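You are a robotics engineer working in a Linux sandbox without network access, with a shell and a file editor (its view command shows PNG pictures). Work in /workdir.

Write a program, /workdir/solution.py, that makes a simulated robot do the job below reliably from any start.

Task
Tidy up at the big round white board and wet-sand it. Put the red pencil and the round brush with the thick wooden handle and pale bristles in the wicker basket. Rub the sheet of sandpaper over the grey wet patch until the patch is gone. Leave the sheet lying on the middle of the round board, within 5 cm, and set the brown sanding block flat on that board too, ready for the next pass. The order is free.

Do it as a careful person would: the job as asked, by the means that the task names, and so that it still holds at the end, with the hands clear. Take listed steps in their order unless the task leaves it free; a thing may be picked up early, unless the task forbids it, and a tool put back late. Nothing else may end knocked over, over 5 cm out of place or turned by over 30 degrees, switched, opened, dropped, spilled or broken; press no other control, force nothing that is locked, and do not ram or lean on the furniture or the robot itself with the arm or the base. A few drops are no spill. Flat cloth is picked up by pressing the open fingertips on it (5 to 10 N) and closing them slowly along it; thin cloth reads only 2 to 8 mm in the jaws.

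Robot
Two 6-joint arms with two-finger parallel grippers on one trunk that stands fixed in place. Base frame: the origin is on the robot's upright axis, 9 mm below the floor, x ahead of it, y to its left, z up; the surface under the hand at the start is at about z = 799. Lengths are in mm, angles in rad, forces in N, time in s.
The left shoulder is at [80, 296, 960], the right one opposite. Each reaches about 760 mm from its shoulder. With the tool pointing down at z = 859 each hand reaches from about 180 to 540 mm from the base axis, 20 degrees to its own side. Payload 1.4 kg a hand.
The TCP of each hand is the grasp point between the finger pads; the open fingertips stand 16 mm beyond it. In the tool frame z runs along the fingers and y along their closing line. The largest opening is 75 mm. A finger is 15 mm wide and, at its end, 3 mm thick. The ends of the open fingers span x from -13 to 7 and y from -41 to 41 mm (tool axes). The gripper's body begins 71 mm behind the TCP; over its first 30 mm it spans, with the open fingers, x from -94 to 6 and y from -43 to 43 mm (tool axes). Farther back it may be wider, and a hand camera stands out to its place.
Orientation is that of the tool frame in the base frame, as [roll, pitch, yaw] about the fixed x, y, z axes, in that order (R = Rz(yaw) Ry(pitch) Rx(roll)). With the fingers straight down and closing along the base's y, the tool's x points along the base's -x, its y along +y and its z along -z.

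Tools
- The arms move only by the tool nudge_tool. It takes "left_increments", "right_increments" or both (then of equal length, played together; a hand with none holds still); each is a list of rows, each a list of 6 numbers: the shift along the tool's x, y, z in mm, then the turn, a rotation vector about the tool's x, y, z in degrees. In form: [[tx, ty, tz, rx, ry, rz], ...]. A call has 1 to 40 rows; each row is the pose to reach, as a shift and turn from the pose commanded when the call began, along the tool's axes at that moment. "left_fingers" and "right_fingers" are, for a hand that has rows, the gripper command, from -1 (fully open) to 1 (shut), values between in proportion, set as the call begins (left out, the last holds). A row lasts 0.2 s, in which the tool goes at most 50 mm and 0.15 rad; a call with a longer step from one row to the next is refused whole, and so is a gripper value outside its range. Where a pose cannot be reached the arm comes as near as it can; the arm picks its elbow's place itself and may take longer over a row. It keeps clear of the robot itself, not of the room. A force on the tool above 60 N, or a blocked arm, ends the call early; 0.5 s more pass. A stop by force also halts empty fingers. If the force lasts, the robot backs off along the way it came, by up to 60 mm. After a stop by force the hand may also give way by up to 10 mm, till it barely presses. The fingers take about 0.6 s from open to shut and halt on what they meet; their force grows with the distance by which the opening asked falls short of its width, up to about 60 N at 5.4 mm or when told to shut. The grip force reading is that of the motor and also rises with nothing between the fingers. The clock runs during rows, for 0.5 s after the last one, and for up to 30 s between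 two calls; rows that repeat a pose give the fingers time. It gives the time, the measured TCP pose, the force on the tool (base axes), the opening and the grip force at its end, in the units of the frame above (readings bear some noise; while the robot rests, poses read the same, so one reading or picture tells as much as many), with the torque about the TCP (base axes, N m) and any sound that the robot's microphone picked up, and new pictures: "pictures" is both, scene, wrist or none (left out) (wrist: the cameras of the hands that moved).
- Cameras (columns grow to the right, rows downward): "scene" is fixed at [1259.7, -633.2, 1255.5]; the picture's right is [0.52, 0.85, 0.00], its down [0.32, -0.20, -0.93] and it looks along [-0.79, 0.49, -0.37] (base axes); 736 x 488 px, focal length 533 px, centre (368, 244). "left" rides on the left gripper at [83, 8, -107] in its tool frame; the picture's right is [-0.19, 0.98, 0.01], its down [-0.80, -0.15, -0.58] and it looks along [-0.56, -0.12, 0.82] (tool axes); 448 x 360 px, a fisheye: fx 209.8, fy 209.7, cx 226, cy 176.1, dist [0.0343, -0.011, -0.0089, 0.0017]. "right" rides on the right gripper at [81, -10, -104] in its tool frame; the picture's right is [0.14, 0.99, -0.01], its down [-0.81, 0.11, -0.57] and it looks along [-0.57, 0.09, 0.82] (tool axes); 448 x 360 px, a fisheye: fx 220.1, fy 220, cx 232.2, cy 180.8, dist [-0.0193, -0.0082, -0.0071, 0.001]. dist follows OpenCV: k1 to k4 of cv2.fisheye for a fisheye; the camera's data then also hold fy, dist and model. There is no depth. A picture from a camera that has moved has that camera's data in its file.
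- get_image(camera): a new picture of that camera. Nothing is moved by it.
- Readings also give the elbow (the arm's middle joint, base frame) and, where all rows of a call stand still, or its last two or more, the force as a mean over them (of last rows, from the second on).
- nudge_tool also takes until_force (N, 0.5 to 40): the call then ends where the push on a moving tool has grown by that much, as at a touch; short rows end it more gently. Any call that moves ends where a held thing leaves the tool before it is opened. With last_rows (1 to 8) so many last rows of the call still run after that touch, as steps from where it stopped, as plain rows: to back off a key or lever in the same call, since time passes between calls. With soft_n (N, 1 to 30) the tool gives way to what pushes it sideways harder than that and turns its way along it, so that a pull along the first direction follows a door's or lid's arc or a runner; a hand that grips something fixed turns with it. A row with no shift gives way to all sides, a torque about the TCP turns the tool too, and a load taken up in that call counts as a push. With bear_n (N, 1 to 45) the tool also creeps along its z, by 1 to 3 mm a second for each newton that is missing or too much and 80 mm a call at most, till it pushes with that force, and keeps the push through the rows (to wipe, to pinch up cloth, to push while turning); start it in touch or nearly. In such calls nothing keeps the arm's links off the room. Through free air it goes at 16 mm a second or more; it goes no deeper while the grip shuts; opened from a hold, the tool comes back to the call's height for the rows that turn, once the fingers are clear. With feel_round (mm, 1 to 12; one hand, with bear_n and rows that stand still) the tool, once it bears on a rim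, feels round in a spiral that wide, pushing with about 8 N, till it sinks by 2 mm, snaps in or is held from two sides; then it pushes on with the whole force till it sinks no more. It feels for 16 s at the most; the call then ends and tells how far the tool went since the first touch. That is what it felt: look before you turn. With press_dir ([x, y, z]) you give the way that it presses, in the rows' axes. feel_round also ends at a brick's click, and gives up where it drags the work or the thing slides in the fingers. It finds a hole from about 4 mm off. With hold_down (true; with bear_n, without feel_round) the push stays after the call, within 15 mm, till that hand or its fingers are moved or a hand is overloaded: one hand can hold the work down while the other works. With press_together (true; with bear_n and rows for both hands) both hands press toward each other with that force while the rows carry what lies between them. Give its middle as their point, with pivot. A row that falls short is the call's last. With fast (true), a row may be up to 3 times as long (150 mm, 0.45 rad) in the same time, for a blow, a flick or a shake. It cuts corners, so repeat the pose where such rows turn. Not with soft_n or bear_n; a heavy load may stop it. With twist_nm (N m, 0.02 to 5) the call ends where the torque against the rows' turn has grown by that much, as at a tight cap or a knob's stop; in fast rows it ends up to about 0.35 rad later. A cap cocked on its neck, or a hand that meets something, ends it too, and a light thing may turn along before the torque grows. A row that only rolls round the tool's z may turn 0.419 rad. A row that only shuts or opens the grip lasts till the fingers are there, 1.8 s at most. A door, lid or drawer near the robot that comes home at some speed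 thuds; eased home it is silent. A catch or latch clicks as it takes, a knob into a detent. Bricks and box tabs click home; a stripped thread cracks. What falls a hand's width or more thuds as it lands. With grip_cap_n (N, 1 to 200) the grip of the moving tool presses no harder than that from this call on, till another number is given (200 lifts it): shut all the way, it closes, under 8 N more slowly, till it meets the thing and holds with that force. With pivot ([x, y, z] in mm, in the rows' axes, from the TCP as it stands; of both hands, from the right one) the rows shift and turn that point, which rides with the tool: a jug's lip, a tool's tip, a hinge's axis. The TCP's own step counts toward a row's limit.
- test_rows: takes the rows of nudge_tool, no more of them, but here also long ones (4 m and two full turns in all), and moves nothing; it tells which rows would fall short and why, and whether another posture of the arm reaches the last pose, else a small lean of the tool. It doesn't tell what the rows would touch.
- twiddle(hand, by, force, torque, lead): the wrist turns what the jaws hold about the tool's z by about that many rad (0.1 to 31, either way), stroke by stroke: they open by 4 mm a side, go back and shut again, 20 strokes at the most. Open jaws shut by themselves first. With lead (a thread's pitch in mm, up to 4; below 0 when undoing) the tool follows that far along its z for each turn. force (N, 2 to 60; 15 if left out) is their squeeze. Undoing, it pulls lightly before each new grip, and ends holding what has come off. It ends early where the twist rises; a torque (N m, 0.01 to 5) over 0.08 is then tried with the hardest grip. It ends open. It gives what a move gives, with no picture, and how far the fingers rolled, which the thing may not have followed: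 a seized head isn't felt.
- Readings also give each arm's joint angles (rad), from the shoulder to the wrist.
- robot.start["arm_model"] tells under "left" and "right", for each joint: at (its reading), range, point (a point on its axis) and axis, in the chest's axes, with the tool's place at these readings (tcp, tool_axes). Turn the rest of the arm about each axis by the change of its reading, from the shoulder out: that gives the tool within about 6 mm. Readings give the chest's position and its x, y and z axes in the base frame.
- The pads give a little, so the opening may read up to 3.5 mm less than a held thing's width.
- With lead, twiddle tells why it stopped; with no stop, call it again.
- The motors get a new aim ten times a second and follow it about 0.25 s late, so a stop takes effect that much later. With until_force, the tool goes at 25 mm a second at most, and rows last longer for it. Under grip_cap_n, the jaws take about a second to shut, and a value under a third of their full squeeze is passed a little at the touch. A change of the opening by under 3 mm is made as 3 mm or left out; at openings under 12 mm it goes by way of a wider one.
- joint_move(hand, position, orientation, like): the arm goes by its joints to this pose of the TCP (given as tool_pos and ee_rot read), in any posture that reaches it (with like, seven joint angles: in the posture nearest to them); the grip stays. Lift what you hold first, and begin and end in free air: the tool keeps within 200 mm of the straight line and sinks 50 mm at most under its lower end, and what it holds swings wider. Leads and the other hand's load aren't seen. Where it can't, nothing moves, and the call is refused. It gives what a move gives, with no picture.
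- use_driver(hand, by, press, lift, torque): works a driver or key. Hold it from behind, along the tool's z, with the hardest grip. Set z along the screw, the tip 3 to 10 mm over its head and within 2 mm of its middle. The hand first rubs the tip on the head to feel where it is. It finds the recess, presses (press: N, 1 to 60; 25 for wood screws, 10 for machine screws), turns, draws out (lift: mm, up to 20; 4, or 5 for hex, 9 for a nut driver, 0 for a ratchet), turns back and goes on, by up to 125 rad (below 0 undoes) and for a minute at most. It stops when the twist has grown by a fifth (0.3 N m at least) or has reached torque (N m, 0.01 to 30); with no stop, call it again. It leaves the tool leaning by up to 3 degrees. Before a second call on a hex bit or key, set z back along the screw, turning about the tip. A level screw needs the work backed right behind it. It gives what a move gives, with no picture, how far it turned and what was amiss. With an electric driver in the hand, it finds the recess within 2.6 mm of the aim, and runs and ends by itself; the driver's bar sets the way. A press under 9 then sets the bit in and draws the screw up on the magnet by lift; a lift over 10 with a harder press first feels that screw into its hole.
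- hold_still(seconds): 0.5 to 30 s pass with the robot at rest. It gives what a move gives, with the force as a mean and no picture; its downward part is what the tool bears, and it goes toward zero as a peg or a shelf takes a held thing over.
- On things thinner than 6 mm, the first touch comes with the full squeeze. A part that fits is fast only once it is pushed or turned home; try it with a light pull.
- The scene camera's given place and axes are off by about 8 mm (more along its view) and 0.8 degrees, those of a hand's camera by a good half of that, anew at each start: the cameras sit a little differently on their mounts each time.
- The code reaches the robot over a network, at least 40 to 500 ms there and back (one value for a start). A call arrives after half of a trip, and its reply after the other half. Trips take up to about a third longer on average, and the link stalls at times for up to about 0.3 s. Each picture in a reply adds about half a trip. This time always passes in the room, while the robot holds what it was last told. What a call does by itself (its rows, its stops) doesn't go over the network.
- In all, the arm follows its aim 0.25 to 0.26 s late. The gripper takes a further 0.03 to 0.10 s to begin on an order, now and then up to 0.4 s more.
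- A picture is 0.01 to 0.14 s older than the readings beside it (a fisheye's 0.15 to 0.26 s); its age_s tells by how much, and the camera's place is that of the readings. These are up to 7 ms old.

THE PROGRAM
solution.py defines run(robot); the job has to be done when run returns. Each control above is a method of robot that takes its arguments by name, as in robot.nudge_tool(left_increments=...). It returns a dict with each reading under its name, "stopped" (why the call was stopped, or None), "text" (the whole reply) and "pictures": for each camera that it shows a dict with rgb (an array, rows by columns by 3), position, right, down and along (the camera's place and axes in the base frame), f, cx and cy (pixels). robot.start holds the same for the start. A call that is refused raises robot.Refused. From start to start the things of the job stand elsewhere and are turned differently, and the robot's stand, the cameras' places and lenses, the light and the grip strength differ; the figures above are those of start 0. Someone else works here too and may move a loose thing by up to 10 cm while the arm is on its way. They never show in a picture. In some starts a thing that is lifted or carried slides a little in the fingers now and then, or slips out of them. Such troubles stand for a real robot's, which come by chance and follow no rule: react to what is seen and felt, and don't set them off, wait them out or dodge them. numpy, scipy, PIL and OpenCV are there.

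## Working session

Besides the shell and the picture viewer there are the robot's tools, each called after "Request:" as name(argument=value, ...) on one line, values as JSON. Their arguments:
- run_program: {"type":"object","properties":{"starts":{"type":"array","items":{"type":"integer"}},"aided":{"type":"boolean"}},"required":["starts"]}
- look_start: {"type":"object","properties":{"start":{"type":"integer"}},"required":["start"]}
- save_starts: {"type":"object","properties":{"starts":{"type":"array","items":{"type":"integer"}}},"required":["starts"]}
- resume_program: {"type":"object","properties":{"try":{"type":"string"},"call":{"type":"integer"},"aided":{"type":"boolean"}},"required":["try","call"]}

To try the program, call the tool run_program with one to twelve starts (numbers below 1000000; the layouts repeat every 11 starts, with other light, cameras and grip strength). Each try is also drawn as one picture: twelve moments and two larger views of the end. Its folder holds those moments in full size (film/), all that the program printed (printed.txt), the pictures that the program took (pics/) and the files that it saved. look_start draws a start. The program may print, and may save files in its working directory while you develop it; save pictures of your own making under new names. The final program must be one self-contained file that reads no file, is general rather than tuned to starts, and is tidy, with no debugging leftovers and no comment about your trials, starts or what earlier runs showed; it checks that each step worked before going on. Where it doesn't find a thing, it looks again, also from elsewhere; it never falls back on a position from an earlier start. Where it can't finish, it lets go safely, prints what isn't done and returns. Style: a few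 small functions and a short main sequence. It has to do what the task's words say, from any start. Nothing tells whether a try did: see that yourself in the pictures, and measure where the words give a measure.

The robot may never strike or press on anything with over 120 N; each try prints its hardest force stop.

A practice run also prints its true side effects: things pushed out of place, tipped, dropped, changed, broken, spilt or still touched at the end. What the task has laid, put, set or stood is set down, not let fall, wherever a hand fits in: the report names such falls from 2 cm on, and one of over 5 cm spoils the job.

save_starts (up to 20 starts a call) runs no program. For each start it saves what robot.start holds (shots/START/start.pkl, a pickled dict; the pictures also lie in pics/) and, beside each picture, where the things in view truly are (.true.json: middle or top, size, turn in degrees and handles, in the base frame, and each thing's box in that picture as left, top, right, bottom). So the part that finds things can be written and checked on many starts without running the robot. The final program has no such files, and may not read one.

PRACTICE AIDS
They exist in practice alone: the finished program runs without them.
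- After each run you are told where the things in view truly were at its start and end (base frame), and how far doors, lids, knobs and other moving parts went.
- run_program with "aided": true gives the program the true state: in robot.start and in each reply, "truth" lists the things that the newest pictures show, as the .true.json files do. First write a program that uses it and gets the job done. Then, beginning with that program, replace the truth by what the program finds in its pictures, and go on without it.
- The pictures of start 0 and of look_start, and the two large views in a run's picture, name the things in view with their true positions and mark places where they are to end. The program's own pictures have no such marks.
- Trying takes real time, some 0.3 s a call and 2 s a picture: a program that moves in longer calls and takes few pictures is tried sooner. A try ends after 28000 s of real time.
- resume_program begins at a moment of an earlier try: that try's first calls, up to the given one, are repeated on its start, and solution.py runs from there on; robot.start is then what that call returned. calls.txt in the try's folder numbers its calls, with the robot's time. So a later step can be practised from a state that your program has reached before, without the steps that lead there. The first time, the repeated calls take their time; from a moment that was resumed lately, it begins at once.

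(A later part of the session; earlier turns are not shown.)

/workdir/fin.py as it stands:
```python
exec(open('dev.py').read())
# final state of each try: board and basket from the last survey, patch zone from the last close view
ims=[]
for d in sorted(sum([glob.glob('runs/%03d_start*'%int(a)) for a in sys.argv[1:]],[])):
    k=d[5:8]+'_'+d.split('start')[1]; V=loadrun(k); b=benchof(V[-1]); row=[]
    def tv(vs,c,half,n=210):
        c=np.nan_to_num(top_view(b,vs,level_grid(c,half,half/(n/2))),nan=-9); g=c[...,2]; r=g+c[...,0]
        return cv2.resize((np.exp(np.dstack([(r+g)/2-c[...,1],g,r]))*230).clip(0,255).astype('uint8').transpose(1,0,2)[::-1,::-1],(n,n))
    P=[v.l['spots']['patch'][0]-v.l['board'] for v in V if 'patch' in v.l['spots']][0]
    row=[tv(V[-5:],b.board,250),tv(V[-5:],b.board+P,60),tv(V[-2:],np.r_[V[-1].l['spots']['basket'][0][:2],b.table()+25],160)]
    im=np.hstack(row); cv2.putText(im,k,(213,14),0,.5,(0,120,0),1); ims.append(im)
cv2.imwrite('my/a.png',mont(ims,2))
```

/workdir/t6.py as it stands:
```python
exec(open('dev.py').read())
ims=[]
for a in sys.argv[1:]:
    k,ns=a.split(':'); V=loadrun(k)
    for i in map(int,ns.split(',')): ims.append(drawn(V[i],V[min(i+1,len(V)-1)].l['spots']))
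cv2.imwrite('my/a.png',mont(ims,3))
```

Request:
run_program(starts=[101,103,104,105,107,108,109,110,111,112])

```text
start 101: the program ran to its end; ended at 299 s after 175 calls; force stops 0; side effects: none; picture: runs/020_start101/film.png
truly, at the start (base frame, mm): pencil middle [537.0, -139.0, 824.0], turned -161.0 degrees; wicker basket middle [406.0, 170.0, 841.0], turned 103.0 degrees; round wax brush middle [604.0, 22.0, 814.0], turned 84.0 degrees; 220-grit sandpaper middle [433.0, -354.0, 821.0], its own corners [[500.0, -416.0, 820.0], [481.0, -277.0, 820.0], [367.0, -292.0, 820.0], [386.0, -431.0, 820.0]], 100% lying open; round board middle [543.0, -313.0, 807.0], turned 94.0 degrees; sanding block middle [366.0, -49.0, 810.0], turned 177.0 degrees; wood primer tin lid middle [473.0, 367.0, 895.0], turned 52.0 degrees; wood primer tin middle [473.0, 367.0, 844.0], turned 52.0 degrees; wax tin middle [410.0, 397.0, 927.0], turned 86.0 degrees; wax tin lid middle [410.0, 397.0, 960.0], turned 86.0 degrees; top coat tin lid middle [386.0, 431.0, 895.0], turned 74.0 degrees; top coat tin middle [386.0, 431.0, 844.0], turned 74.0 degrees; teal paint jar lid middle [540.0, 461.0, 851.0], turned 130.0 degrees; teal paint jar middle [540.0, 461.0, 825.0], turned 130.0 degrees; spray bottle middle [681.0, 173.0, 871.0], turned 94.0 degrees; dryer heat switch middle [468.0, -589.0, 815.0], slid to 14.0 (shut 0.0, open 14.0)
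truly, at the end (base frame, mm): pencil middle [405.0, 176.0, 822.0], turned -53.0 degrees; wicker basket middle [402.0, 180.0, 841.0], turned 101.0 degrees; round wax brush middle [407.0, 177.0, 837.0], turned 5.0 degrees; 220-grit sandpaper middle [542.0, -304.0, 820.0], its own corners [[632.0, -293.0, 820.0], [514.0, -218.0, 820.0], [452.0, -315.0, 820.0], [571.0, -390.0, 820.0]], 100% lying open; round board middle [543.0, -313.0, 807.0], turned 94.0 degrees; sanding block middle [412.0, -386.0, 835.0], turned 119.0 degrees; wax tin lid middle [410.0, 397.0, 960.0], turned 86.0 degrees; wax tin middle [410.0, 397.0, 927.0], turned 86.0 degrees; top coat tin lid middle [386.0, 431.0, 895.0], turned 74.0 degrees; top coat tin middle [386.0, 431.0, 844.0], turned 74.0 degrees; wood primer tin lid middle [473.0, 367.0, 895.0], turned 52.0 degrees; dark wax jar lid middle [471.0, 534.0, 863.0], turned -96.0 degrees; wood primer tin middle [473.0, 367.0, 844.0], turned 52.0 degrees; dark wax jar middle [471.0, 534.0, 831.0], turned -96.0 degrees; teal paint jar lid middle [540.0, 461.0, 851.0], turned 130.0 degrees; teal paint jar middle [540.0, 461.0, 825.0], turned 130.0 degrees
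truly, parts that move: dryer heat switch slides from 0 (shut) to 14 (open) mm: 14 at the start, 14 to 14 on the way, 14 at the end; spray trigger turns from 0 (shut) to 18 (open) degrees: -0 at the start, -0 to -0 on the way, -0 at the end; dryer speed switch slides from 0 (shut) to 14 (open) mm: 0 at the start, 0 to 0 on the way, 0 at the end
Done: put the pencil in the basket
Done: put the round brush in the basket
Done: sand the wet patch away
Done: leave the sheet on the middle of the board
Done: set the sanding block on the board

start 103: the program ran to its end; ended at 288 s after 169 calls; force stops 0; side effects: none; picture: runs/020_start103/film.png
truly, at the start (base frame, mm): pencil middle [511.0, -191.0, 823.0], turned 156.0 degrees; wicker basket middle [367.0, 125.0, 840.0], turned 87.0 degrees; round wax brush middle [565.0, -26.0, 813.0], turned 79.0 degrees; 220-grit sandpaper middle [363.0, -387.0, 820.0], its own corners [[424.0, -454.0, 819.0], [417.0, -314.0, 819.0], [302.0, -320.0, 819.0], [309.0, -459.0, 819.0]], 100% lying open; round board middle [476.0, -355.0, 806.0], turned 89.0 degrees; sanding block middle [323.0, -84.0, 809.0], turned 175.0 degrees; wax tin middle [404.0, 363.0, 926.0], turned 81.0 degrees; wax tin lid middle [403.0, 363.0, 959.0], turned 81.0 degrees; top coat tin lid middle [382.0, 400.0, 894.0], turned 69.0 degrees; top coat tin middle [382.0, 400.0, 843.0], turned 69.0 degrees; wood primer tin lid middle [464.0, 328.0, 894.0], turned 47.0 degrees; wood primer tin middle [464.0, 328.0, 843.0], turned 47.0 degrees; teal paint jar lid middle [559.0, 418.0, 850.0], turned 71.0 degrees; dark wax jar lid middle [480.0, 505.0, 861.0], turned -162.0 degrees; teal paint jar middle [559.0, 418.0, 824.0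], turned 71.0 degrees; dark wax jar middle [480.0, 505.0, 830.0], turned -162.0 degrees
truly, at the end (base frame, mm): pencil middle [346.0, 112.0, 821.0], turned -61.0 degrees; wicker basket middle [352.0, 129.0, 840.0], turned 86.0 degrees; round wax brush middle [351.0, 134.0, 832.0], turned -43.0 degrees; 220-grit sandpaper middle [463.0, -348.0, 819.0], its own corners [[553.0, -348.0, 819.0], [445.0, -260.0, 819.0], [372.0, -349.0, 819.0], [481.0, -437.0, 819.0]], 100% lying open; round board middle [476.0, -355.0, 806.0], turned 89.0 degrees; sanding block middle [436.0, -497.0, 834.0], turned 164.0 degrees; wax tin lid middle [403.0, 363.0, 959.0], turned 81.0 degrees; wax tin middle [404.0, 363.0, 926.0], turned 81.0 degrees; top coat tin lid middle [382.0, 400.0, 894.0], turned 69.0 degrees; top coat tin middle [382.0, 400.0, 843.0], turned 69.0 degrees; wood primer tin lid middle [464.0, 328.0, 894.0], turned 47.0 degrees; dark wax jar lid middle [480.0, 505.0, 861.0], turned -162.0 degrees; wood primer tin middle [464.0, 328.0, 843.0], turned 47.0 degrees; dark wax jar middle [480.0, 505.0, 830.0], turned -162.0 degrees; teal paint jar lid middle [559.0, 418.0, 850.0], turned 71.0 degrees; teal paint jar middle [559.0, 418.0, 824.0], turned 71.0 degrees
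truly, parts that move: dryer heat switch slides from 0 (shut) to 14 (open) mm: 14 at the start, 14 to 14 on the way, 14 at the end; dryer speed switch slides from 0 (shut) to 14 (open) mm: 0 at the start, 0 to 0 on the way, 0 at the end; spray trigger turns from 0 (shut) to 18 (open) degrees: -0 at the start, -0 to -0 on the way, -0 at the end
Done: put the pencil in the basket
Done: put the round brush in the basket
Done: sand the wet patch away
Done: leave the sheet on the middle of the board
Done: set the sanding block on the board

start 104: the program ran to its end; ended at 273 s after 166 calls; force stops 0; side effects: none; picture: runs/020_start104/film.png
truly, at the start (base frame, mm): pencil middle [522.0, -239.0, 828.0], turned -146.0 degrees; wicker basket middle [427.0, 73.0, 845.0], turned 96.0 degrees; round wax brush middle [609.0, -40.0, 818.0], turned 79.0 degrees; 220-grit sandpaper middle [381.0, -415.0, 825.0], its own corners [[439.0, -484.0, 825.0], [439.0, -344.0, 825.0], [324.0, -345.0, 825.0], [324.0, -485.0, 825.0]], 100% lying open; round board middle [496.0, -388.0, 812.0], turned 86.0 degrees; sanding block middle [350.0, -110.0, 814.0], turned 166.0 degrees; top coat tin middle [435.0, 370.0, 849.0], turned 66.0 degrees; wax tin middle [455.0, 333.0, 931.0], turned 78.0 degrees; wax tin lid middle [455.0, 333.0, 964.0], turned 78.0 degrees; wood primer tin lid middle [514.0, 295.0, 899.0], turned 44.0 degrees; wood primer tin middle [514.0, 295.0, 849.0], turned 44.0 degrees; dark wax jar lid middle [495.0, 476.0, 864.0], turned -91.0 degrees; dark wax jar middle [495.0, 476.0, 834.0], turned -91.0 degrees; teal paint jar lid middle [602.0, 407.0, 856.0], turned 103.0 degrees; teal paint jar middle [602.0, 407.0, 830.0],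 turned 103.0 degrees; dryer heat switch middle [385.0, -653.0, 819.0], slid to 14.0 (shut 0.0, open 14.0)
truly, at the end (base frame, mm): pencil middle [426.0, 71.0, 827.0], turned -61.0 degrees; wicker basket middle [424.0, 74.0, 845.0], turned 94.0 degrees; round wax brush middle [421.0, 87.0, 840.0], turned -3.0 degrees; 220-grit sandpaper middle [484.0, -379.0, 825.0], its own corners [[571.0, -406.0, 825.0], [494.0, -289.0, 825.0], [398.0, -353.0, 825.0], [475.0, -469.0, 825.0]], 100% lying open; round board middle [496.0, -388.0, 812.0], turned 86.0 degrees; sanding block middle [428.0, -516.0, 839.0], turned 151.0 degrees; wax tin lid middle [455.0, 333.0, 964.0], turned 78.0 degrees; top coat tin lid middle [435.0, 370.0, 899.0], turned 66.0 degrees; wax tin middle [455.0, 333.0, 931.0], turned 78.0 degrees; top coat tin middle [435.0, 370.0, 849.0], turned 66.0 degrees; dark wax jar lid middle [495.0, 476.0, 864.0], turned -91.0 degrees; wood primer tin lid middle [514.0, 295.0, 899.0], turned 44.0 degrees; dark wax jar middle [495.0, 476.0, 834.0], turned -91.0 degrees; wood primer tin middle [514.0, 295.0, 849.0], turned 44.0 degrees; teal paint jar lid middle [602.0, 407.0, 856.0], turned 103.0 degrees; teal paint jar middle [602.0, 407.0, 830.0], turned 103.0 degrees
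truly, parts that move: dryer heat switch slides from 0 (shut) to 14 (open) mm: 14 at the start, 14 to 14 on the way, 14 at the end; spray trigger turns from 0 (shut) to 18 (open) degrees: -0 at the start, -0 to -0 on the way, -0 at the end; dryer speed switch slides from 0 (shut) to 14 (open) mm: 0 at the start, 0 to 0 on the way, 0 at the end
Done: put the pencil in the basket
Done: put the round brush in the basket
Done: sand the wet patch away
Done: leave the sheet on the middle of the board
Done: set the sanding block on the board

start 105: the program ran to its end; ended at 336 s after 169 calls; force stops 0; side effects: none; picture: runs/020_start105/film.png
truly, at the start (base frame, mm): pencil middle [514.0, -154.0, 819.0], turned 26.0 degrees; wicker basket middle [392.0, 181.0, 835.0], turned 89.0 degrees; round wax brush middle [581.0, 44.0, 808.0], turned 103.0 degrees; 220-grit sandpaper middle [402.0, -355.0, 815.0], its own corners [[465.0, -420.0, 815.0], [453.0, -280.0, 815.0], [338.0, -290.0, 815.0], [350.0, -429.0, 815.0]], 100% lying open; round board middle [513.0, -319.0, 802.0], turned 91.0 degrees; sanding block middle [305.0, -33.0, 805.0], turned 21.0 degrees; wood primer tin lid middle [478.0, 363.0, 890.0], turned 49.0 degrees; wood primer tin middle [478.0, 363.0, 839.0], turned 49.0 degrees; wax tin middle [416.0, 396.0, 922.0], turned 83.0 degrees; wax tin lid middle [416.0, 396.0, 954.0], turned 83.0 degrees; top coat tin lid middle [394.0, 432.0, 890.0], turned 71.0 degrees; top coat tin middle [394.0, 432.0, 839.0], turned 71.0 degrees; spray bottle middle [675.0, 158.0, 866.0], turned 91.0 degrees; dryer heat switch middle [424.0, -592.0, 809.0], slid to 14.0 (shut 0.0, open 14.0); dark wax jar lid middle [431.0, 525.0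, 862.0], turned -136.0 degrees; spray head middle [684.0, 158.0, 953.0], turned 91.0 degrees
truly, at the end (base frame, mm): pencil middle [393.0, 183.0, 819.0], turned 139.0 degrees; wicker basket middle [391.0, 179.0, 835.0], turned 90.0 degrees; round wax brush middle [387.0, 160.0, 830.0], turned -25.0 degrees; 220-grit sandpaper middle [507.0, -314.0, 815.0], its own corners [[597.0, -316.0, 815.0], [491.0, -225.0, 815.0], [416.0, -313.0, 815.0], [523.0, -404.0, 815.0]], 100% lying open; round board middle [513.0, -319.0, 802.0], turned 91.0 degrees; sanding block middle [550.0, -465.0, 830.0], turned 16.0 degrees; wax tin lid middle [416.0, 396.0, 954.0], turned 83.0 degrees; wax tin middle [416.0, 396.0, 922.0], turned 83.0 degrees; top coat tin lid middle [394.0, 432.0, 890.0], turned 71.0 degrees; top coat tin middle [394.0, 432.0, 839.0], turned 71.0 degrees; dark wax jar lid middle [431.0, 525.0, 862.0], turned -136.0 degrees; wood primer tin lid middle [478.0, 363.0, 890.0], turned 49.0 degrees; dark wax jar middle [431.0, 525.0, 828.0], turned -136.0 degrees; wood primer tin middle [478.0, 363.0, 839.0], turned 49.0 degrees; teal paint jar lid middle [549.0, 498.0, 846.0], turned 140.0 degrees; teal paint jar middle [549.0, 498.0, 820.0], turned 140.0 degrees
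truly, parts that move: dryer heat switch slides from 0 (shut) to 14 (open) mm: 14 at the start, 14 to 14 on the way, 14 at the end; spray trigger turns from 0 (shut) to 18 (open) degrees: -0 at the start, -0 to -0 on the way, -0 at the end; dryer speed switch slides from 0 (shut) to 14 (open) mm: 0 at the start, 0 to 0 on the way, 0 at the end
Done: put the pencil in the basket
Done: put the round brush in the basket
Done: sand the wet patch away
Done: leave the sheet on the middle of the board
Done: set the sanding block on the board

start 107: the program ran to its end; ended at 293 s after 165 calls; force stops 0; side effects: none; picture: runs/020_start107/film.png
truly, at the start (base frame, mm): pencil middle [459.0, -381.0, 818.0], turned -23.0 degrees; wicker basket middle [378.0, -51.0, 835.0], turned 79.0 degrees; round wax brush middle [566.0, -248.0, 808.0], turned 89.0 degrees; 220-grit sandpaper middle [336.0, -577.0, 815.0], its own corners [[393.0, -647.0, 814.0], [394.0, -507.0, 814.0], [279.0, -507.0, 814.0], [278.0, -647.0, 814.0]], 100% lying open; round board middle [451.0, -551.0, 801.0], turned 86.0 degrees; sanding block middle [319.0, -255.0, 804.0], turned 172.0 degrees; dark wax jar lid middle [481.0, 320.0, 863.0], turned -93.0 degrees; top coat tin lid middle [395.0, 207.0, 889.0], turned 66.0 degrees; dark wax jar middle [481.0, 320.0, 828.0], turned -93.0 degrees; top coat tin middle [395.0, 207.0, 838.0], turned 66.0 degrees; wax tin middle [415.0, 170.0, 921.0], turned 78.0 degrees; wax tin lid middle [415.0, 170.0, 954.0], turned 78.0 degrees; wood primer tin lid middle [473.0, 131.0, 889.0], turned 44.0 degrees; wood primer tin middle [473.0, 131.0, 838.0], turned 44.0 degrees; teal paint jar lid middle [548.0, 179.0, 845.0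], turned 92.0 degrees; teal paint jar middle [548.0, 179.0, 819.0], turned 92.0 degrees
truly, at the end (base frame, mm): pencil middle [373.0, -58.0, 819.0], turned 0.0 degrees; wicker basket middle [377.0, -51.0, 835.0], turned 79.0 degrees; round wax brush middle [382.0, -39.0, 829.0], turned 176.0 degrees; 220-grit sandpaper middle [428.0, -540.0, 814.0], its own corners [[507.0, -584.0, 814.0], [457.0, -454.0, 814.0], [349.0, -495.0, 814.0], [400.0, -626.0, 814.0]], 100% lying open; round board middle [451.0, -551.0, 801.0], turned 86.0 degrees; sanding block middle [529.0, -422.0, 829.0], turned 150.0 degrees; wax tin lid middle [415.0, 170.0, 954.0], turned 78.0 degrees; dark wax jar lid middle [481.0, 320.0, 863.0], turned -93.0 degrees; top coat tin lid middle [395.0, 207.0, 889.0], turned 66.0 degrees; wax tin middle [415.0, 170.0, 921.0], turned 78.0 degrees; wood primer tin lid middle [473.0, 131.0, 889.0], turned 44.0 degrees; dark wax jar middle [481.0, 320.0, 828.0], turned -93.0 degrees; top coat tin middle [395.0, 207.0, 838.0], turned 66.0 degrees; wood primer tin middle [473.0, 131.0, 838.0], turned 44.0 degrees; cotton rag middle [408.0, 604.0, 790.0], its own corners [[525.0, 484.0, 790.0], [527.0, 709.0, 792.0], [306.0, 715.0, 790.0], [303.0, 490.0, 790.0]], 100% lying open; spray head middle [662.0, -90.0, 952.0], turned 86.0 degrees
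truly, parts that move: dryer heat switch slides from 0 (shut) to 14 (open) mm: 14 at the start, 14 to 14 on the way, 14 at the end; dryer speed switch slides from 0 (shut) to 14 (open) mm: 0 at the start, 0 to 0 on the way, 0 at the end; spray trigger turns from 0 (shut) to 18 (open) degrees: -0 at the start, -0 to -0 on the way, -0 at the end
Done: put the pencil in the basket
Done: put the round brush in the basket
Done: sand the wet patch away
Done: leave the sheet on the middle of the board
Done: set the sanding block on the board

start 108: the program ran to its end; ended at 282 s after 175 calls; force stops 0; side effects: none; picture: runs/020_start108/film.png
truly, at the start (base frame, mm): pencil middle [553.0, -103.0, 822.0], turned -176.0 degrees; wicker basket middle [414.0, 211.0, 839.0], turned 95.0 degrees; round wax brush middle [612.0, 98.0, 812.0], turned 79.0 degrees; 220-grit sandpaper middle [458.0, -290.0, 819.0], its own corners [[526.0, -350.0, 819.0], [503.0, -212.0, 819.0], [389.0, -231.0, 819.0], [413.0, -369.0, 819.0]], 100% lying open; round board middle [566.0, -245.0, 806.0], turned 96.0 degrees; sanding block middle [359.0, 1.0, 808.0], turned -160.0 degrees; wood primer tin lid middle [471.0, 431.0, 894.0], turned 54.0 degrees; wood primer tin middle [471.0, 431.0, 843.0], turned 54.0 degrees; wax tin middle [407.0, 459.0, 926.0], turned 88.0 degrees; spray bottle middle [685.0, 245.0, 870.0], turned 96.0 degrees; wax tin lid middle [407.0, 459.0, 958.0], turned 88.0 degrees; spray head middle [695.0, 246.0, 956.0], turned 96.0 degrees; top coat tin middle [381.0, 492.0, 843.0], turned 76.0 degrees; teal paint jar lid middle [531.0, 526.0, 850.0], turned 139.0 degrees; spray trigger middle [720.0, 248.0, 937.0], turned to -0.0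 degrees (shut 0.0, open 18.0); dryer heat switch middle [501.0, -525.0, 813.0], slid to 14.0 (shut 0.0, open 14.0)
truly, at the end (base frame, mm): pencil middle [422.0, 213.0, 823.0], turned 138.0 degrees; wicker basket middle [414.0, 209.0, 839.0], turned 96.0 degrees; round wax brush middle [419.0, 208.0, 837.0], turned -180.0 degrees; 220-grit sandpaper middle [561.0, -237.0, 819.0], its own corners [[651.0, -225.0, 819.0], [531.0, -151.0, 819.0], [471.0, -249.0, 819.0], [590.0, -323.0, 819.0]], 100% lying open; round board middle [566.0, -245.0, 806.0], turned 96.0 degrees; sanding block middle [491.0, -370.0, 833.0], turned 152.0 degrees; wax tin lid middle [407.0, 459.0, 958.0], turned 88.0 degrees; wax tin middle [407.0, 459.0, 926.0], turned 88.0 degrees; top coat tin lid middle [381.0, 492.0, 894.0], turned 76.0 degrees; wood primer tin lid middle [471.0, 431.0, 894.0], turned 54.0 degrees; top coat tin middle [381.0, 492.0, 843.0], turned 76.0 degrees; wood primer tin middle [471.0, 431.0, 843.0], turned 54.0 degrees; dark wax jar lid middle [432.0, 592.0, 861.0], turned -76.0 degrees; dark wax jar middle [432.0, 592.0, 829.0], turned -76.0 degrees; teal paint jar lid middle [531.0, 526.0, 850.0], turned 139.0 degrees; white paint jar lid middle [547.0, 721.0, 881.0], turned 121.0 degrees
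truly, parts that move: spray trigger turns from 0 (shut) to 18 (open) degrees: -0 at the start, -0 to -0 on the way, -0 at the end; dryer heat switch slides from 0 (shut) to 14 (open) mm: 14 at the start, 14 to 14 on the way, 14 at the end; dryer speed switch slides from 0 (shut) to 14 (open) mm: 0 at the start, 0 to 0 on the way, 0 at the end
Done: put the pencil in the basket
Done: put the round brush in the basket
Done: sand the wet patch away
Done: leave the sheet on the middle of the board
Done: set the sanding block on the board

start 109: the program ran to its end; ended at 344 s after 178 calls; force stops 0; side effects: none; picture: runs/020_start109/film.png
truly, at the start (base frame, mm): pencil middle [445.0, -217.0, 810.0], turned 4.0 degrees; wicker basket middle [382.0, 117.0, 826.0], turned 6.0 degrees; round wax brush middle [532.0, -43.0, 799.0], turned 78.0 degrees; 220-grit sandpaper middle [318.0, -390.0, 806.0], its own corners [[374.0, -462.0, 806.0], [377.0, -322.0, 806.0], [262.0, -319.0, 806.0], [259.0, -459.0, 806.0]], 100% lying open; round board middle [433.0, -367.0, 793.0], turned 84.0 degrees; sanding block middle [297.0, -97.0, 796.0], turned 168.0 degrees; wood primer tin lid middle [471.0, 315.0, 881.0], turned 42.0 degrees; wax tin middle [414.0, 354.0, 913.0], turned 76.0 degrees; wood primer tin middle [471.0, 315.0, 830.0], turned 42.0 degrees; wax tin lid middle [414.0, 354.0, 945.0], turned 76.0 degrees; top coat tin lid middle [395.0, 392.0, 881.0], turned 64.0 degrees; top coat tin middle [395.0, 392.0, 830.0], turned 64.0 degrees; teal paint jar lid middle [549.0, 364.0, 837.0], turned 61.0 degrees; teal paint jar middle [549.0, 364.0, 811.0], turned 61.0 degrees; dark wax jar lid middle [442.0, 483.0, 852.0], turned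 -109.0 degrees; spray bottle middle [646.0, 90.0, 857.0], turned 84.0 degrees
truly, at the end (base frame, mm): pencil middle [378.0, 100.0, 806.0], turned 145.0 degrees; wicker basket middle [369.0, 104.0, 826.0], turned 1.0 degrees; round wax brush middle [363.0, 110.0, 819.0], turned 32.0 degrees; 220-grit sandpaper middle [430.0, -361.0, 806.0], its own corners [[516.0, -392.0, 806.0], [444.0, -272.0, 806.0], [345.0, -331.0, 806.0], [417.0, -451.0, 806.0]], 100% lying open; round board middle [433.0, -367.0, 793.0], turned 84.0 degrees; sanding block middle [326.0, -473.0, 821.0], turned 134.0 degrees; wax tin lid middle [414.0, 354.0, 945.0], turned 76.0 degrees; top coat tin lid middle [395.0, 392.0, 881.0], turned 64.0 degrees; wax tin middle [414.0, 354.0, 913.0], turned 76.0 degrees; top coat tin middle [395.0, 392.0, 830.0], turned 64.0 degrees; dark wax jar lid middle [442.0, 483.0, 852.0], turned -109.0 degrees; wood primer tin lid middle [471.0, 315.0, 881.0], turned 42.0 degrees; dark wax jar middle [442.0, 483.0, 819.0], turned -109.0 degrees; wood primer tin middle [471.0, 315.0, 830.0], turned 42.0 degrees; teal paint jar lid middle [549.0, 364.0, 837.0], turned 61.0 degrees; teal paint jar middle [549.0, 364.0, 811.0], turned 61.0 degrees
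truly, parts that move: dryer heat switch slides from 0 (shut) to 14 (open) mm: 14 at the start, 14 to 14 on the way, 14 at the end; dryer speed switch slides from 0 (shut) to 14 (open) mm: 0 at the start, 0 to 0 on the way, 0 at the end; spray trigger turns from 0 (shut) to 18 (open) degrees: -0 at the start, -0 to -0 on the way, -0 at the end
Done: put the pencil in the basket
Done: put the round brush in the basket
Done: sand the wet patch away
Done: leave the sheet on the middle of the board
Done: set the sanding block on the board

start 110: the program ran to its end; ended at 373 s after 173 calls; force stops 0; side effects: none; picture: runs/020_start110/film.png
truly, at the start (base frame, mm): pencil middle [544.0, -111.0, 828.0], turned 9.0 degrees; wicker basket middle [392.0, 159.0, 845.0], turned 98.0 degrees; round wax brush middle [556.0, 47.0, 818.0], turned -92.0 degrees; 220-grit sandpaper middle [426.0, -341.0, 825.0], its own corners [[494.0, -402.0, 824.0], [472.0, -263.0, 824.0], [358.0, -281.0, 824.0], [380.0, -420.0, 824.0]], 100% lying open; round board middle [535.0, -298.0, 811.0], turned 95.0 degrees; sanding block middle [352.0, -46.0, 814.0], turned -160.0 degrees; wood primer tin lid middle [449.0, 380.0, 899.0], turned 53.0 degrees; wood primer tin middle [449.0, 380.0, 848.0], turned 53.0 degrees; wax tin middle [385.0, 408.0, 931.0], turned 87.0 degrees; wax tin lid middle [385.0, 408.0, 964.0], turned 87.0 degrees; top coat tin middle [360.0, 442.0, 848.0], turned 75.0 degrees; spray bottle middle [661.0, 190.0, 875.0], turned 95.0 degrees; teal paint jar lid middle [518.0, 478.0, 855.0], turned 108.0 degrees; spray head middle [670.0, 191.0, 962.0], turned 95.0 degrees; teal paint jar middle [518.0, 478.0, 829.0], turned 108.0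 degrees; dryer heat switch middle [466.0, -576.0, 819.0], slid to 14.0 (shut 0.0, open 14.0)
truly, at the end (base frame, mm): pencil middle [371.0, 154.0, 825.0], turned -18.0 degrees; wicker basket middle [385.0, 164.0, 845.0], turned 95.0 degrees; round wax brush middle [394.0, 176.0, 838.0], turned -47.0 degrees; 220-grit sandpaper middle [524.0, -293.0, 824.0], its own corners [[613.0, -309.0, 824.0], [521.0, -203.0, 824.0], [434.0, -278.0, 824.0], [526.0, -384.0, 824.0]], 100% lying open; round board middle [535.0, -298.0, 811.0], turned 95.0 degrees; sanding block middle [543.0, -449.0, 839.0], turned -180.0 degrees; wax tin lid middle [385.0, 408.0, 964.0], turned 87.0 degrees; wax tin middle [385.0, 408.0, 931.0], turned 87.0 degrees; top coat tin lid middle [360.0, 442.0, 899.0], turned 75.0 degrees; dark wax jar lid middle [351.0, 544.0, 874.0], turned -104.0 degrees; wood primer tin lid middle [449.0, 380.0, 899.0], turned 53.0 degrees; top coat tin middle [360.0, 442.0, 848.0], turned 75.0 degrees; dark wax jar middle [351.0, 544.0, 839.0], turned -104.0 degrees; wood primer tin middle [449.0, 380.0, 848.0], turned 53.0 degrees; teal paint jar lid middle [518.0, 478.0, 855.0], turned 108.0 degrees; teal paint jar middle [518.0, 478.0, 829.0], turned 108.0 degrees
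truly, parts that move: dryer heat switch slides from 0 (shut) to 14 (open) mm: 14 at the start, 14 to 14 on the way, 14 at the end; spray trigger turns from 0 (shut) to 18 (open) degrees: -0 at the start, -0 to -0 on the way, -0 at the end; dryer speed switch slides from 0 (shut) to 14 (open) mm: 0 at the start, 0 to 0 on the way, 0 at the end
Done: put the pencil in the basket
Done: put the round brush in the basket
Done: sand the wet patch away
Done: leave the sheet on the middle of the board
Done: set the sanding block on the board

start 111: the program ran to its end; ended at 422 s after 229 calls; force stops 0; side effects: none; picture: runs/020_start111/film.png
truly, at the start (base frame, mm): pencil middle [495.0, -595.0, 822.0], turned -2.0 degrees; wicker basket middle [423.0, -253.0, 839.0], turned 89.0 degrees; round wax brush middle [523.0, -451.0, 812.0], turned 164.0 degrees; 220-grit sandpaper middle [361.0, -761.0, 819.0], its own corners [[416.0, -832.0, 819.0], [421.0, -693.0, 819.0], [306.0, -689.0, 819.0], [301.0, -829.0, 819.0]], 100% lying open; round board middle [476.0, -738.0, 806.0], turned 84.0 degrees; sanding block middle [336.0, -444.0, 808.0], turned -179.0 degrees; cotton rag middle [466.0, 418.0, 794.0], its own corners [[579.0, 295.0, 794.0], [588.0, 520.0, 796.0], [367.0, 532.0, 794.0], [358.0, 307.0, 794.0]], 100% lying open; dark wax jar lid middle [483.0, 124.0, 861.0], turned -125.0 degrees; dark wax jar middle [483.0, 124.0, 829.0], turned -125.0 degrees; white paint jar lid middle [643.0, 221.0, 881.0], turned 55.0 degrees; white paint jar middle [643.0, 221.0, 839.0], turned 55.0 degrees; top coat tin lid middle [442.0, 22.0, 893.0], turned 64.0 degrees; top coat tin middle [442.0, 22.0, 843.0], turned 64.0 degrees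; rinse pot middle [672.0, 424.0, 847.0], turned 84.0 degrees; wax tin middle [460.0, -16.0, 925.0], turned 76.0 degrees; wax tin lid middle [460.0, -16.0, 958.0], turned 76.0 degrees
truly, at the end (base frame, mm): pencil middle [420.0, -244.0, 821.0], turned -62.0 degrees; wicker basket middle [419.0, -242.0, 839.0], turned 92.0 degrees; round wax brush middle [421.0, -249.0, 835.0], turned -149.0 degrees; 220-grit sandpaper middle [467.0, -725.0, 819.0], its own corners [[514.0, -802.0, 819.0], [533.0, -663.0, 819.0], [419.0, -648.0, 819.0], [400.0, -786.0, 819.0]], 100% lying open; round board middle [476.0, -738.0, 806.0], turned 84.0 degrees; sanding block middle [338.0, -661.0, 833.0], turned 60.0 degrees; wax tin lid middle [460.0, -16.0, 958.0], turned 76.0 degrees; wax tin middle [460.0, -16.0, 925.0], turned 76.0 degrees; top coat tin lid middle [442.0, 22.0, 893.0], turned 64.0 degrees; cotton rag middle [466.0, 418.0, 794.0], its own corners [[579.0, 295.0, 794.0], [588.0, 520.0, 796.0], [367.0, 532.0, 794.0], [358.0, 307.0, 794.0]], 100% lying open; top coat tin middle [442.0, 22.0, 843.0], turned 64.0 degrees; wood primer tin lid middle [518.0, -56.0, 893.0], turned 42.0 degrees; wood primer tin middle [518.0, -56.0, 843.0], turned 42.0 degrees; dark wax jar lid middle [483.0, 124.0, 861.0], turned -125.0 degrees; dark wax jar middle [483.0, 124.0, 829.0], turned -125.0 degrees; teal paint jar lid middle [595.0, 21.0, 850.0], turned 83.0 degrees
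truly, parts that move: spray trigger turns from 0 (shut) to 18 (open) degrees: -0 at the start, -0 to -0 on the way, -0 at the end; dryer heat switch slides from 0 (shut) to 14 (open) mm: 14 at the start, 14 to 14 on the way, 14 at the end; dryer speed switch slides from 0 (shut) to 14 (open) mm: 0 at the start, 0 to 0 on the way, 0 at the end
Looking again: the sheet was not found
Looking again: the sheet was not found
Done: put the pencil in the basket
Done: put the round brush in the basket
Done: sand the wet patch away
Done: leave the sheet on the middle of the board
Done: set the sanding block on the board

start 112: the program ran to its end; ended at 298 s after 168 calls; force stops 0; side effects: none; picture: runs/020_start112/film.png
truly, at the start (base frame, mm): pencil middle [537.0, -139.0, 824.0], turned -161.0 degrees; wicker basket middle [406.0, 170.0, 841.0], turned 103.0 degrees; round wax brush middle [604.0, 22.0, 814.0], turned 84.0 degrees; 220-grit sandpaper middle [433.0, -354.0, 821.0], its own corners [[500.0, -416.0, 820.0], [481.0, -277.0, 820.0], [367.0, -292.0, 820.0], [386.0, -431.0, 820.0]], 100% lying open; round board middle [543.0, -313.0, 807.0], turned 94.0 degrees; sanding block middle [366.0, -49.0, 810.0], turned 177.0 degrees; wood primer tin lid middle [473.0, 367.0, 895.0], turned 52.0 degrees; wood primer tin middle [473.0, 367.0, 844.0], turned 52.0 degrees; wax tin middle [410.0, 397.0, 927.0], turned 86.0 degrees; wax tin lid middle [410.0, 397.0, 960.0], turned 86.0 degrees; top coat tin lid middle [386.0, 431.0, 895.0], turned 74.0 degrees; top coat tin middle [386.0, 431.0, 844.0], turned 74.0 degrees; teal paint jar lid middle [540.0, 461.0, 851.0], turned 130.0 degrees; teal paint jar middle [540.0, 461.0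, 825.0], turned 130.0 degrees; spray bottle middle [681.0, 173.0, 871.0], turned 94.0 degrees; dryer heat switch middle [468.0, -589.0, 815.0], slid to 14.0 (shut 0.0, open 14.0)
truly, at the end (base frame, mm): pencil middle [409.0, 165.0, 823.0], turned 130.0 degrees; wicker basket middle [408.0, 167.0, 841.0], turned 105.0 degrees; round wax brush middle [400.0, 175.0, 837.0], turned 65.0 degrees; 220-grit sandpaper middle [542.0, -309.0, 820.0], its own corners [[631.0, -324.0, 820.0], [539.0, -218.0, 820.0], [452.0, -293.0, 820.0], [544.0, -399.0, 820.0]], 100% lying open; round board middle [543.0, -313.0, 807.0], turned 94.0 degrees; sanding block middle [436.0, -419.0, 835.0], turned 135.0 degrees; wax tin lid middle [410.0, 397.0, 960.0], turned 86.0 degrees; wax tin middle [410.0, 397.0, 927.0], turned 86.0 degrees; top coat tin lid middle [386.0, 431.0, 895.0], turned 74.0 degrees; top coat tin middle [386.0, 431.0, 844.0], turned 74.0 degrees; wood primer tin lid middle [473.0, 367.0, 895.0], turned 52.0 degrees; dark wax jar lid middle [471.0, 534.0, 863.0], turned -96.0 degrees; wood primer tin middle [473.0, 367.0, 844.0], turned 52.0 degrees; dark wax jar middle [471.0, 534.0, 831.0], turned -96.0 degrees; teal paint jar lid middle [540.0, 461.0, 851.0], turned 130.0 degrees; white paint jar lid middle [565.0, 717.0, 882.0], turned 130.0 degrees
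truly, parts that move: dryer heat switch slides from 0 (shut) to 14 (open) mm: 14 at the start, 14 to 14 on the way, 14 at the end; spray trigger turns from 0 (shut) to 18 (open) degrees: -0 at the start, -0 to -0 on the way, -0 at the end; dryer speed switch slides from 0 (shut) to 14 (open) mm: 0 at the start, 0 to 0 on the way, 0 at the end
Done: put the pencil in the basket
Done: put the round brush in the basket
Done: sand the wet patch away
Done: leave the sheet on the middle of the board
Done: set the sanding block on the board
```

```bash
cd /workdir; python3 fin.py 20; for d in runs/020_*; do echo $d; grep "^# home_in\|TROUBLE\|NONE\|find_patch\|cpu" $d/out.txt | grep -v "reach 70" | cut -c1-130 | sed 's/Disc(p=array//; s/# //' | tr '\n' ';' | sed 's/zaxis[^p]*//g; s/draw None//g; s/\[[^]]*\]//g'; echo; done
```

```text
runs/020_start101
find_patch (), radius=31.54507064819336);home_in pencil right cost 2.6  pitch 10 ;home_in brush left cost 5.4  pitch 0 ;find_patch None;home_in block right cost 0.2  pitch 0 ;find_patch None;cpu 26.195851413;
runs/020_start103
find_patch (), radius=30.39748764038086);home_in pencil right cost 0.3  pitch 0 ;home_in brush right cost 2.4  pitch 10 ;find_patch None;home_in block right cost 1.6  pitch 0 ;find_patch None;cpu 26.23058816;
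runs/020_start104
find_patch (), radius=29.142440795898438);home_in pencil right cost 0.2  pitch 0 ;home_in brush right cost 9.0  pitch 25 ;find_patch None;home_in block right cost 1.9  pitch 5 ;find_patch None;cpu 20.034750846999998;
runs/020_start105
find_patch (), radius=32.64494323730469);home_in pencil right cost 1.1  pitch 5 ;home_in brush right cost 7.8  pitch -15 ;find_patch None;home_in block right cost 5.8  pitch 20 ;find_patch None;cpu 28.194495103999998;
runs/020_start107
find_patch (), radius=26.811460494995117);home_in pencil right cost 0.0  pitch 0 ;home_in brush right cost 0.4  pitch 0 ;find_patch None;home_in block right cost 0.9  pitch 5 ;find_patch None;cpu 25.985018872;
runs/020_start108
find_patch (), radius=29.686140060424805);home_in pencil right cost 3.2  pitch 5 ;home_in brush left cost 4.3  pitch 0 ;find_patch None;home_in block right cost 2.5  pitch 10 ;find_patch None;cpu 18.868860664;
runs/020_start109
find_patch (), radius=33.824058532714844);home_in pencil right cost 0.3  pitch 0 ;home_in brush right cost 6.9  pitch 15 ;find_patch None;home_in block right cost 0.9  pitch 0 ;find_patch None;cpu 25.410493889;
runs/020_start110
find_patch (), radius=29.4732666015625);home_in pencil right cost 2.2  pitch 10 ;home_in brush left cost 5.2  pitch 5 ;find_patch None;home_in block right cost 1.8  pitch 10 ;find_patch None;cpu 28.167533604000003;
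runs/020_start111
find_patch (), radius=39.9246711730957);home_in pencil right cost 2.1  pitch 15 ;home_in brush right cost 0.9  pitch 10 ;search sheet v22 reach 140 fit 0.37 NONE;search sheet v27 reach 140 fit 0.40 NONE;search sheet v28 reach 140 fit 0.40 NONE;find_patch None;find_patch None;home_in block right cost 2.6  pitch 10 ;search sheet v48 reach 520 fit 0.42 NONE;search block v48 reach 520 fit 0.36 NONE;find_patch None;find_patch None;cpu 28.120576728;
runs/020_start112
find_patch (), radius=30.48406982421875);home_in pencil right cost 2.4  pitch 10 ;home_in brush right cost 9.7  pitch 25 ;find_patch None;home_in block right cost 0.6  pitch 0 ;find_patch None;cpu 27.943190357000002;Traceback (most recent call last):
  File "/workdir/fin.py", line 10, in <module>
    row=[tv(V[-5:],b.board,250),tv(V[-5:],b.board+P,60),tv(V[-2:],np.r_[V[-1].l['spots']['basket'][0][:2],b.table()+25],160)]
                                                                        ~~~~~~~~~~~~~~~~^^^^^^^^^^
KeyError: 'basket'
```

View /workdir/my/a.png

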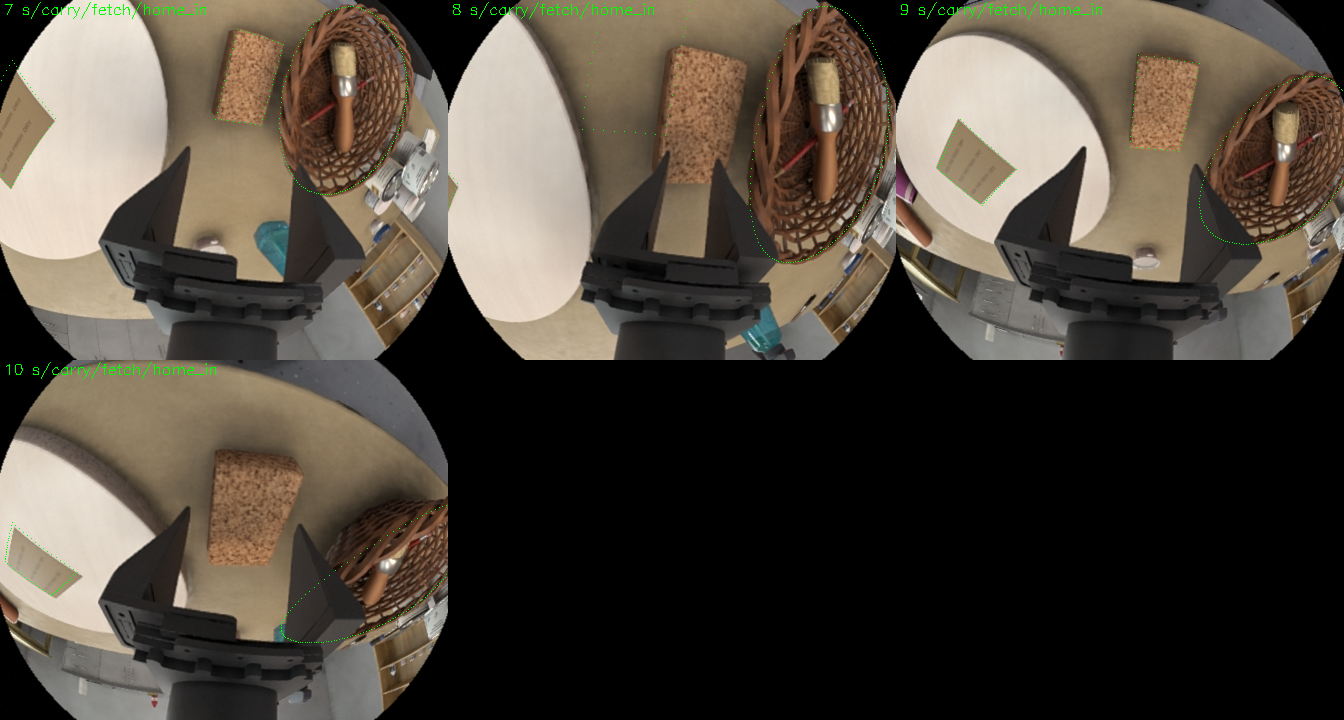

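```bash
cd /workdir; grep "^#" runs/020_start111/out.txt | grep -v "fit_rim v[123][0-9] \|fit_rim v[789] " | cut -c1-140 | sed -n '1,12p;22,200p'; python3 t6.py 20_111:22,27,28,48,49,50
```

```text
# rough_board [ 436.2 -740.   824. ]
# lens_error [-9.3 -1.8 -2. ]
# fit_rim v2 [-0.7 -0.2  0.1  0.1 -1.9 -1.3] [ 472.3 -742.6  811.8] shift [-0.4  1.1  0.9]
# lens_error [-3.7 -2.3  3. ]
# fit_rim v0 [ 1.4  1.4 -0.6  1.2  0.5 -0.8] [ 472.3 -742.6  811.8] shift [ 3.6  6.  -5.8]
# search basket v2 reach 700 fit 0.78 [ 422.6 -252.6  831.8] 6 from centre [-49.7 490. ]
# search sheet v2 reach 520 fit 0.71 [ 358.4 -767.3  811.8] 88 from centre [ -89.1 -269.7]
# search pencil v2 reach 70 fit 0.23 NONE
# search pencil v2 reach 520 fit 0.80 [ 499.3 -598.5  815.8] 178 from centre [  51.9 -100.9]
# search brush v2 reach 70 fit 0.16 NONE
# search brush v2 reach 520 fit 0.63 [ 513.1 -450.4  805.8] 165 from centre [65.7 47.2]
# search block v2 reach 520 fit 0.68 [ 332.4 -444.5  801.8] 0 from centre [-115.    53.1]
# home_in brush right cost 0.9 [ 532.4 -454.4  803.8] zaxis [  9.6  -2.6 -56.1] pitch 10 draw None
# search basket v13 reach 140 fit 0.60 [ 418.2 -250.4  831.8] 2 from centre [-0.9 -7.8]
# search brush v14 reach 70 fit 0.79 [ 423.4 -248.5  819.8] 211 from centre [5.2 1.9]
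# search sheet v15 reach 140 fit 0.68 [ 361.2 -763.8  811.8] 87 from centre [2.8 3.4]
# search sheet v16 reach 140 fit 0.64 [ 362.4 -763.2  811.8] 89 from centre [1.2 0.6]
# search sheet v17 reach 140 fit 0.62 [ 405.  -736.2  811.8] 95 from centre [-0.6  1.6]
# search sheet v18 reach 140 fit 0.61 [ 442.8 -714.   811.8] 106 from centre [-2.8  0.3]
# search sheet v19 reach 140 fit 0.53 [ 478.8 -679.   811.8] 137 from centre [-5.9  0.9]
# search sheet v20 reach 140 fit 0.53 [ 528.1 -646.3  811.8] 172 from centre [-4.1 -4.7]
# search sheet v21 reach 140 fit 0.52 [ 580.1 -624.3  811.8] 6 from centre [-1.6 -9.1]
# search sheet v22 reach 140 fit 0.37 NONE
# search sheet v23 reach 140 fit 0.51 [ 562.2 -663.6  811.8] 157 from centre [-13.4   5.3]
# search sheet v24 reach 140 fit 0.68 [ 562.6 -664.9  811.8] 155 from centre [ 0.3 -1.2]
# search sheet v25 reach 140 fit 0.50 [ 553.1 -641.9  811.8] 107 from centre [ 4.7 10.3]
# search sheet v26 reach 140 fit 0.55 [ 545.4 -600.5  811.8] 90 from centre [ 5.  10.9]
# search sheet v27 reach 140 fit 0.40 NONE
# search sheet v28 reach 140 fit 0.40 NONE
# rough_board [ 452.2 -724.   824. ]
# lens_error [ 0.3  0.1 -0.1]
# lens_error [ 0.5 -0.3 -0.6]
# search basket v31 reach 700 fit 0.81 [ 416.7 -240.9  832.4] 1 from centre [-58.1 498.8]
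# search sheet v31 reach 520 fit 0.63 [ 498.6 -580.9  812.4] 119 from centre [ 52.8 -90.6]
# search block v31 reach 520 fit 0.60 [ 334.5 -442.8  802.4] 2 from centre [-111.2   47.5]
# find_bottle Spot(p=array([ 689.8, -279.7,  902.4]), yaw=0.0)
# find_patch None
# search sheet v36 reach 140 fit 0.68 [ 500.4 -582.2  812.4] 117 from centre [ 1.9 -1.2]
# search sheet v37 reach 140 fit 0.65 [ 499.5 -583.1  812.4] 118 from centre [-0.9 -0.9]
# search sheet v38 reach 140 fit 0.60 [ 491.3 -633.   812.4] 109 from centre [ 1.6 -0.9]
# search sheet v39 reach 140 fit 0.56 [ 479.7 -683.1  812.4] 97 from centre [ 0.6 -0.9]
# fit_rim v40 [-0.7  0.3  0.2  0.2 -2.4 -1.7] [ 465.3 -736.3  812.4] shift [-0.7  1.1 -6.3]
# search sheet v40 reach 140 fit 0.63 [ 468.2 -727.   812.4] 84 from centre [3.4 6.6]
# fit_rim v41 [-0.9 -0.   0.2  0.  -2.8 -1.6] [ 477.  -736.4  812.4] shift [ 0.6 -0.2 -2.1]
# search sheet v41 reach 140 fit 0.64 [ 468.2 -724.2  812.4] 83 from centre [0.  2.8]
# find_patch None
# fit_rim v42 [-0.7 -0.5  0.3  0.3 -2.4 -1.6] [ 477.  -736.4  812.4] shift [-0.9  0.8  0.4]
# search block v42 reach 140 fit 0.67 [ 333.9 -440.   802.4] 0 from centre [-0.6  2.8]
# fit_rim v43 [-0.7 -0.5  0.4  0.1 -2.6 -1.6] [ 477.  -736.4  812.4] shift [-0.5  1.7 -0.5]
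# search block v43 reach 140 fit 0.67 [ 334.8 -439.1  802.4] 0 from centre [0.9 0.9]
# home_in block right cost 2.6 [ 313.  -440.2  813. ] zaxis [  9.9   5.  -55.9] pitch 10 draw None
# fit_rim v44 [-0.4  0.2 -0.1  0.  -2.6 -2. ] [ 477.  -736.4  812.4] shift [ 3.   1.2 -2.9]
# search sheet v44 reach 140 fit 0.72 [ 469.4 -726.4  812.4] 83 from centre [ 1.2 -2.2]
# fit_rim v45 [-0.4  0.2 -0.  -0.1 -2.8 -2. ] [ 477.  -736.4  812.4] shift [ 3.7  0.9 -3.3]
# search block v45 reach 140 fit 0.77 [ 340.6 -657.   827.4] 60 from centre [ 6.6 -3.1]
# rough_board [ 692.2 -788.   824. ]
# lens_error [-0.8 -0.   1. ]
# fit_rim v48 [ 0.2  0.3 -0.2  0.3  0.6  0.7] [ 668.7 -773.   870.4] shift [-0.3  0.  -0.6]
# lens_error [ 0.1 -0.2 -1.5]
# fit_rim v46 [ 0.5  0.1 -0.1  0.1  1.3 -0.1] [ 668.7 -773.   870.4] shift [-0.8 -0.4 -0.2]
# search basket v48 reach 700 fit 0.32 NONE
# search sheet v48 reach 520 fit 0.42 NONE
# search block v48 reach 520 fit 0.36 NONE
# find_bottle Spot(p=array([-61.3,  22. , 960.4]), yaw=0.0)
# find_patch None
# rough_board [ 436.2 -756.   824. ]
# lens_error [ 0.3  0.1 -0.6]
# fit_rim v55 [-0.7 -0.2  0.1  0.1 -2.  -1.5] [ 473.  -742.3  811.1] shift [-0.5  1.2  0.7]
# lens_error [-0.3  0.6  1.4]
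# fit_rim v53 [ 1.3  1.3 -0.5  1.2  0.5 -0.9] [ 473.  -742.3  811.1] shift [ 3.1  5.7 -6.1]
# search basket v55 reach 700 fit 0.79 [ 417.3 -240.8  831.1] 0 from centre [-55.6 501.6]
# search sheet v55 reach 520 fit 0.72 [ 464.8 -729.7  811.1] 82 from centre [  19.7 -238.1]
# search block v55 reach 520 fit 0.74 [ 334.5 -663.1  826.1] 60 from centre [-110.6 -171.6]
# find_bottle Spot(p=array([ 693. , -282.3,  901.1]), yaw=0.0)
# find_patch None
# cpu 28.120576728
```

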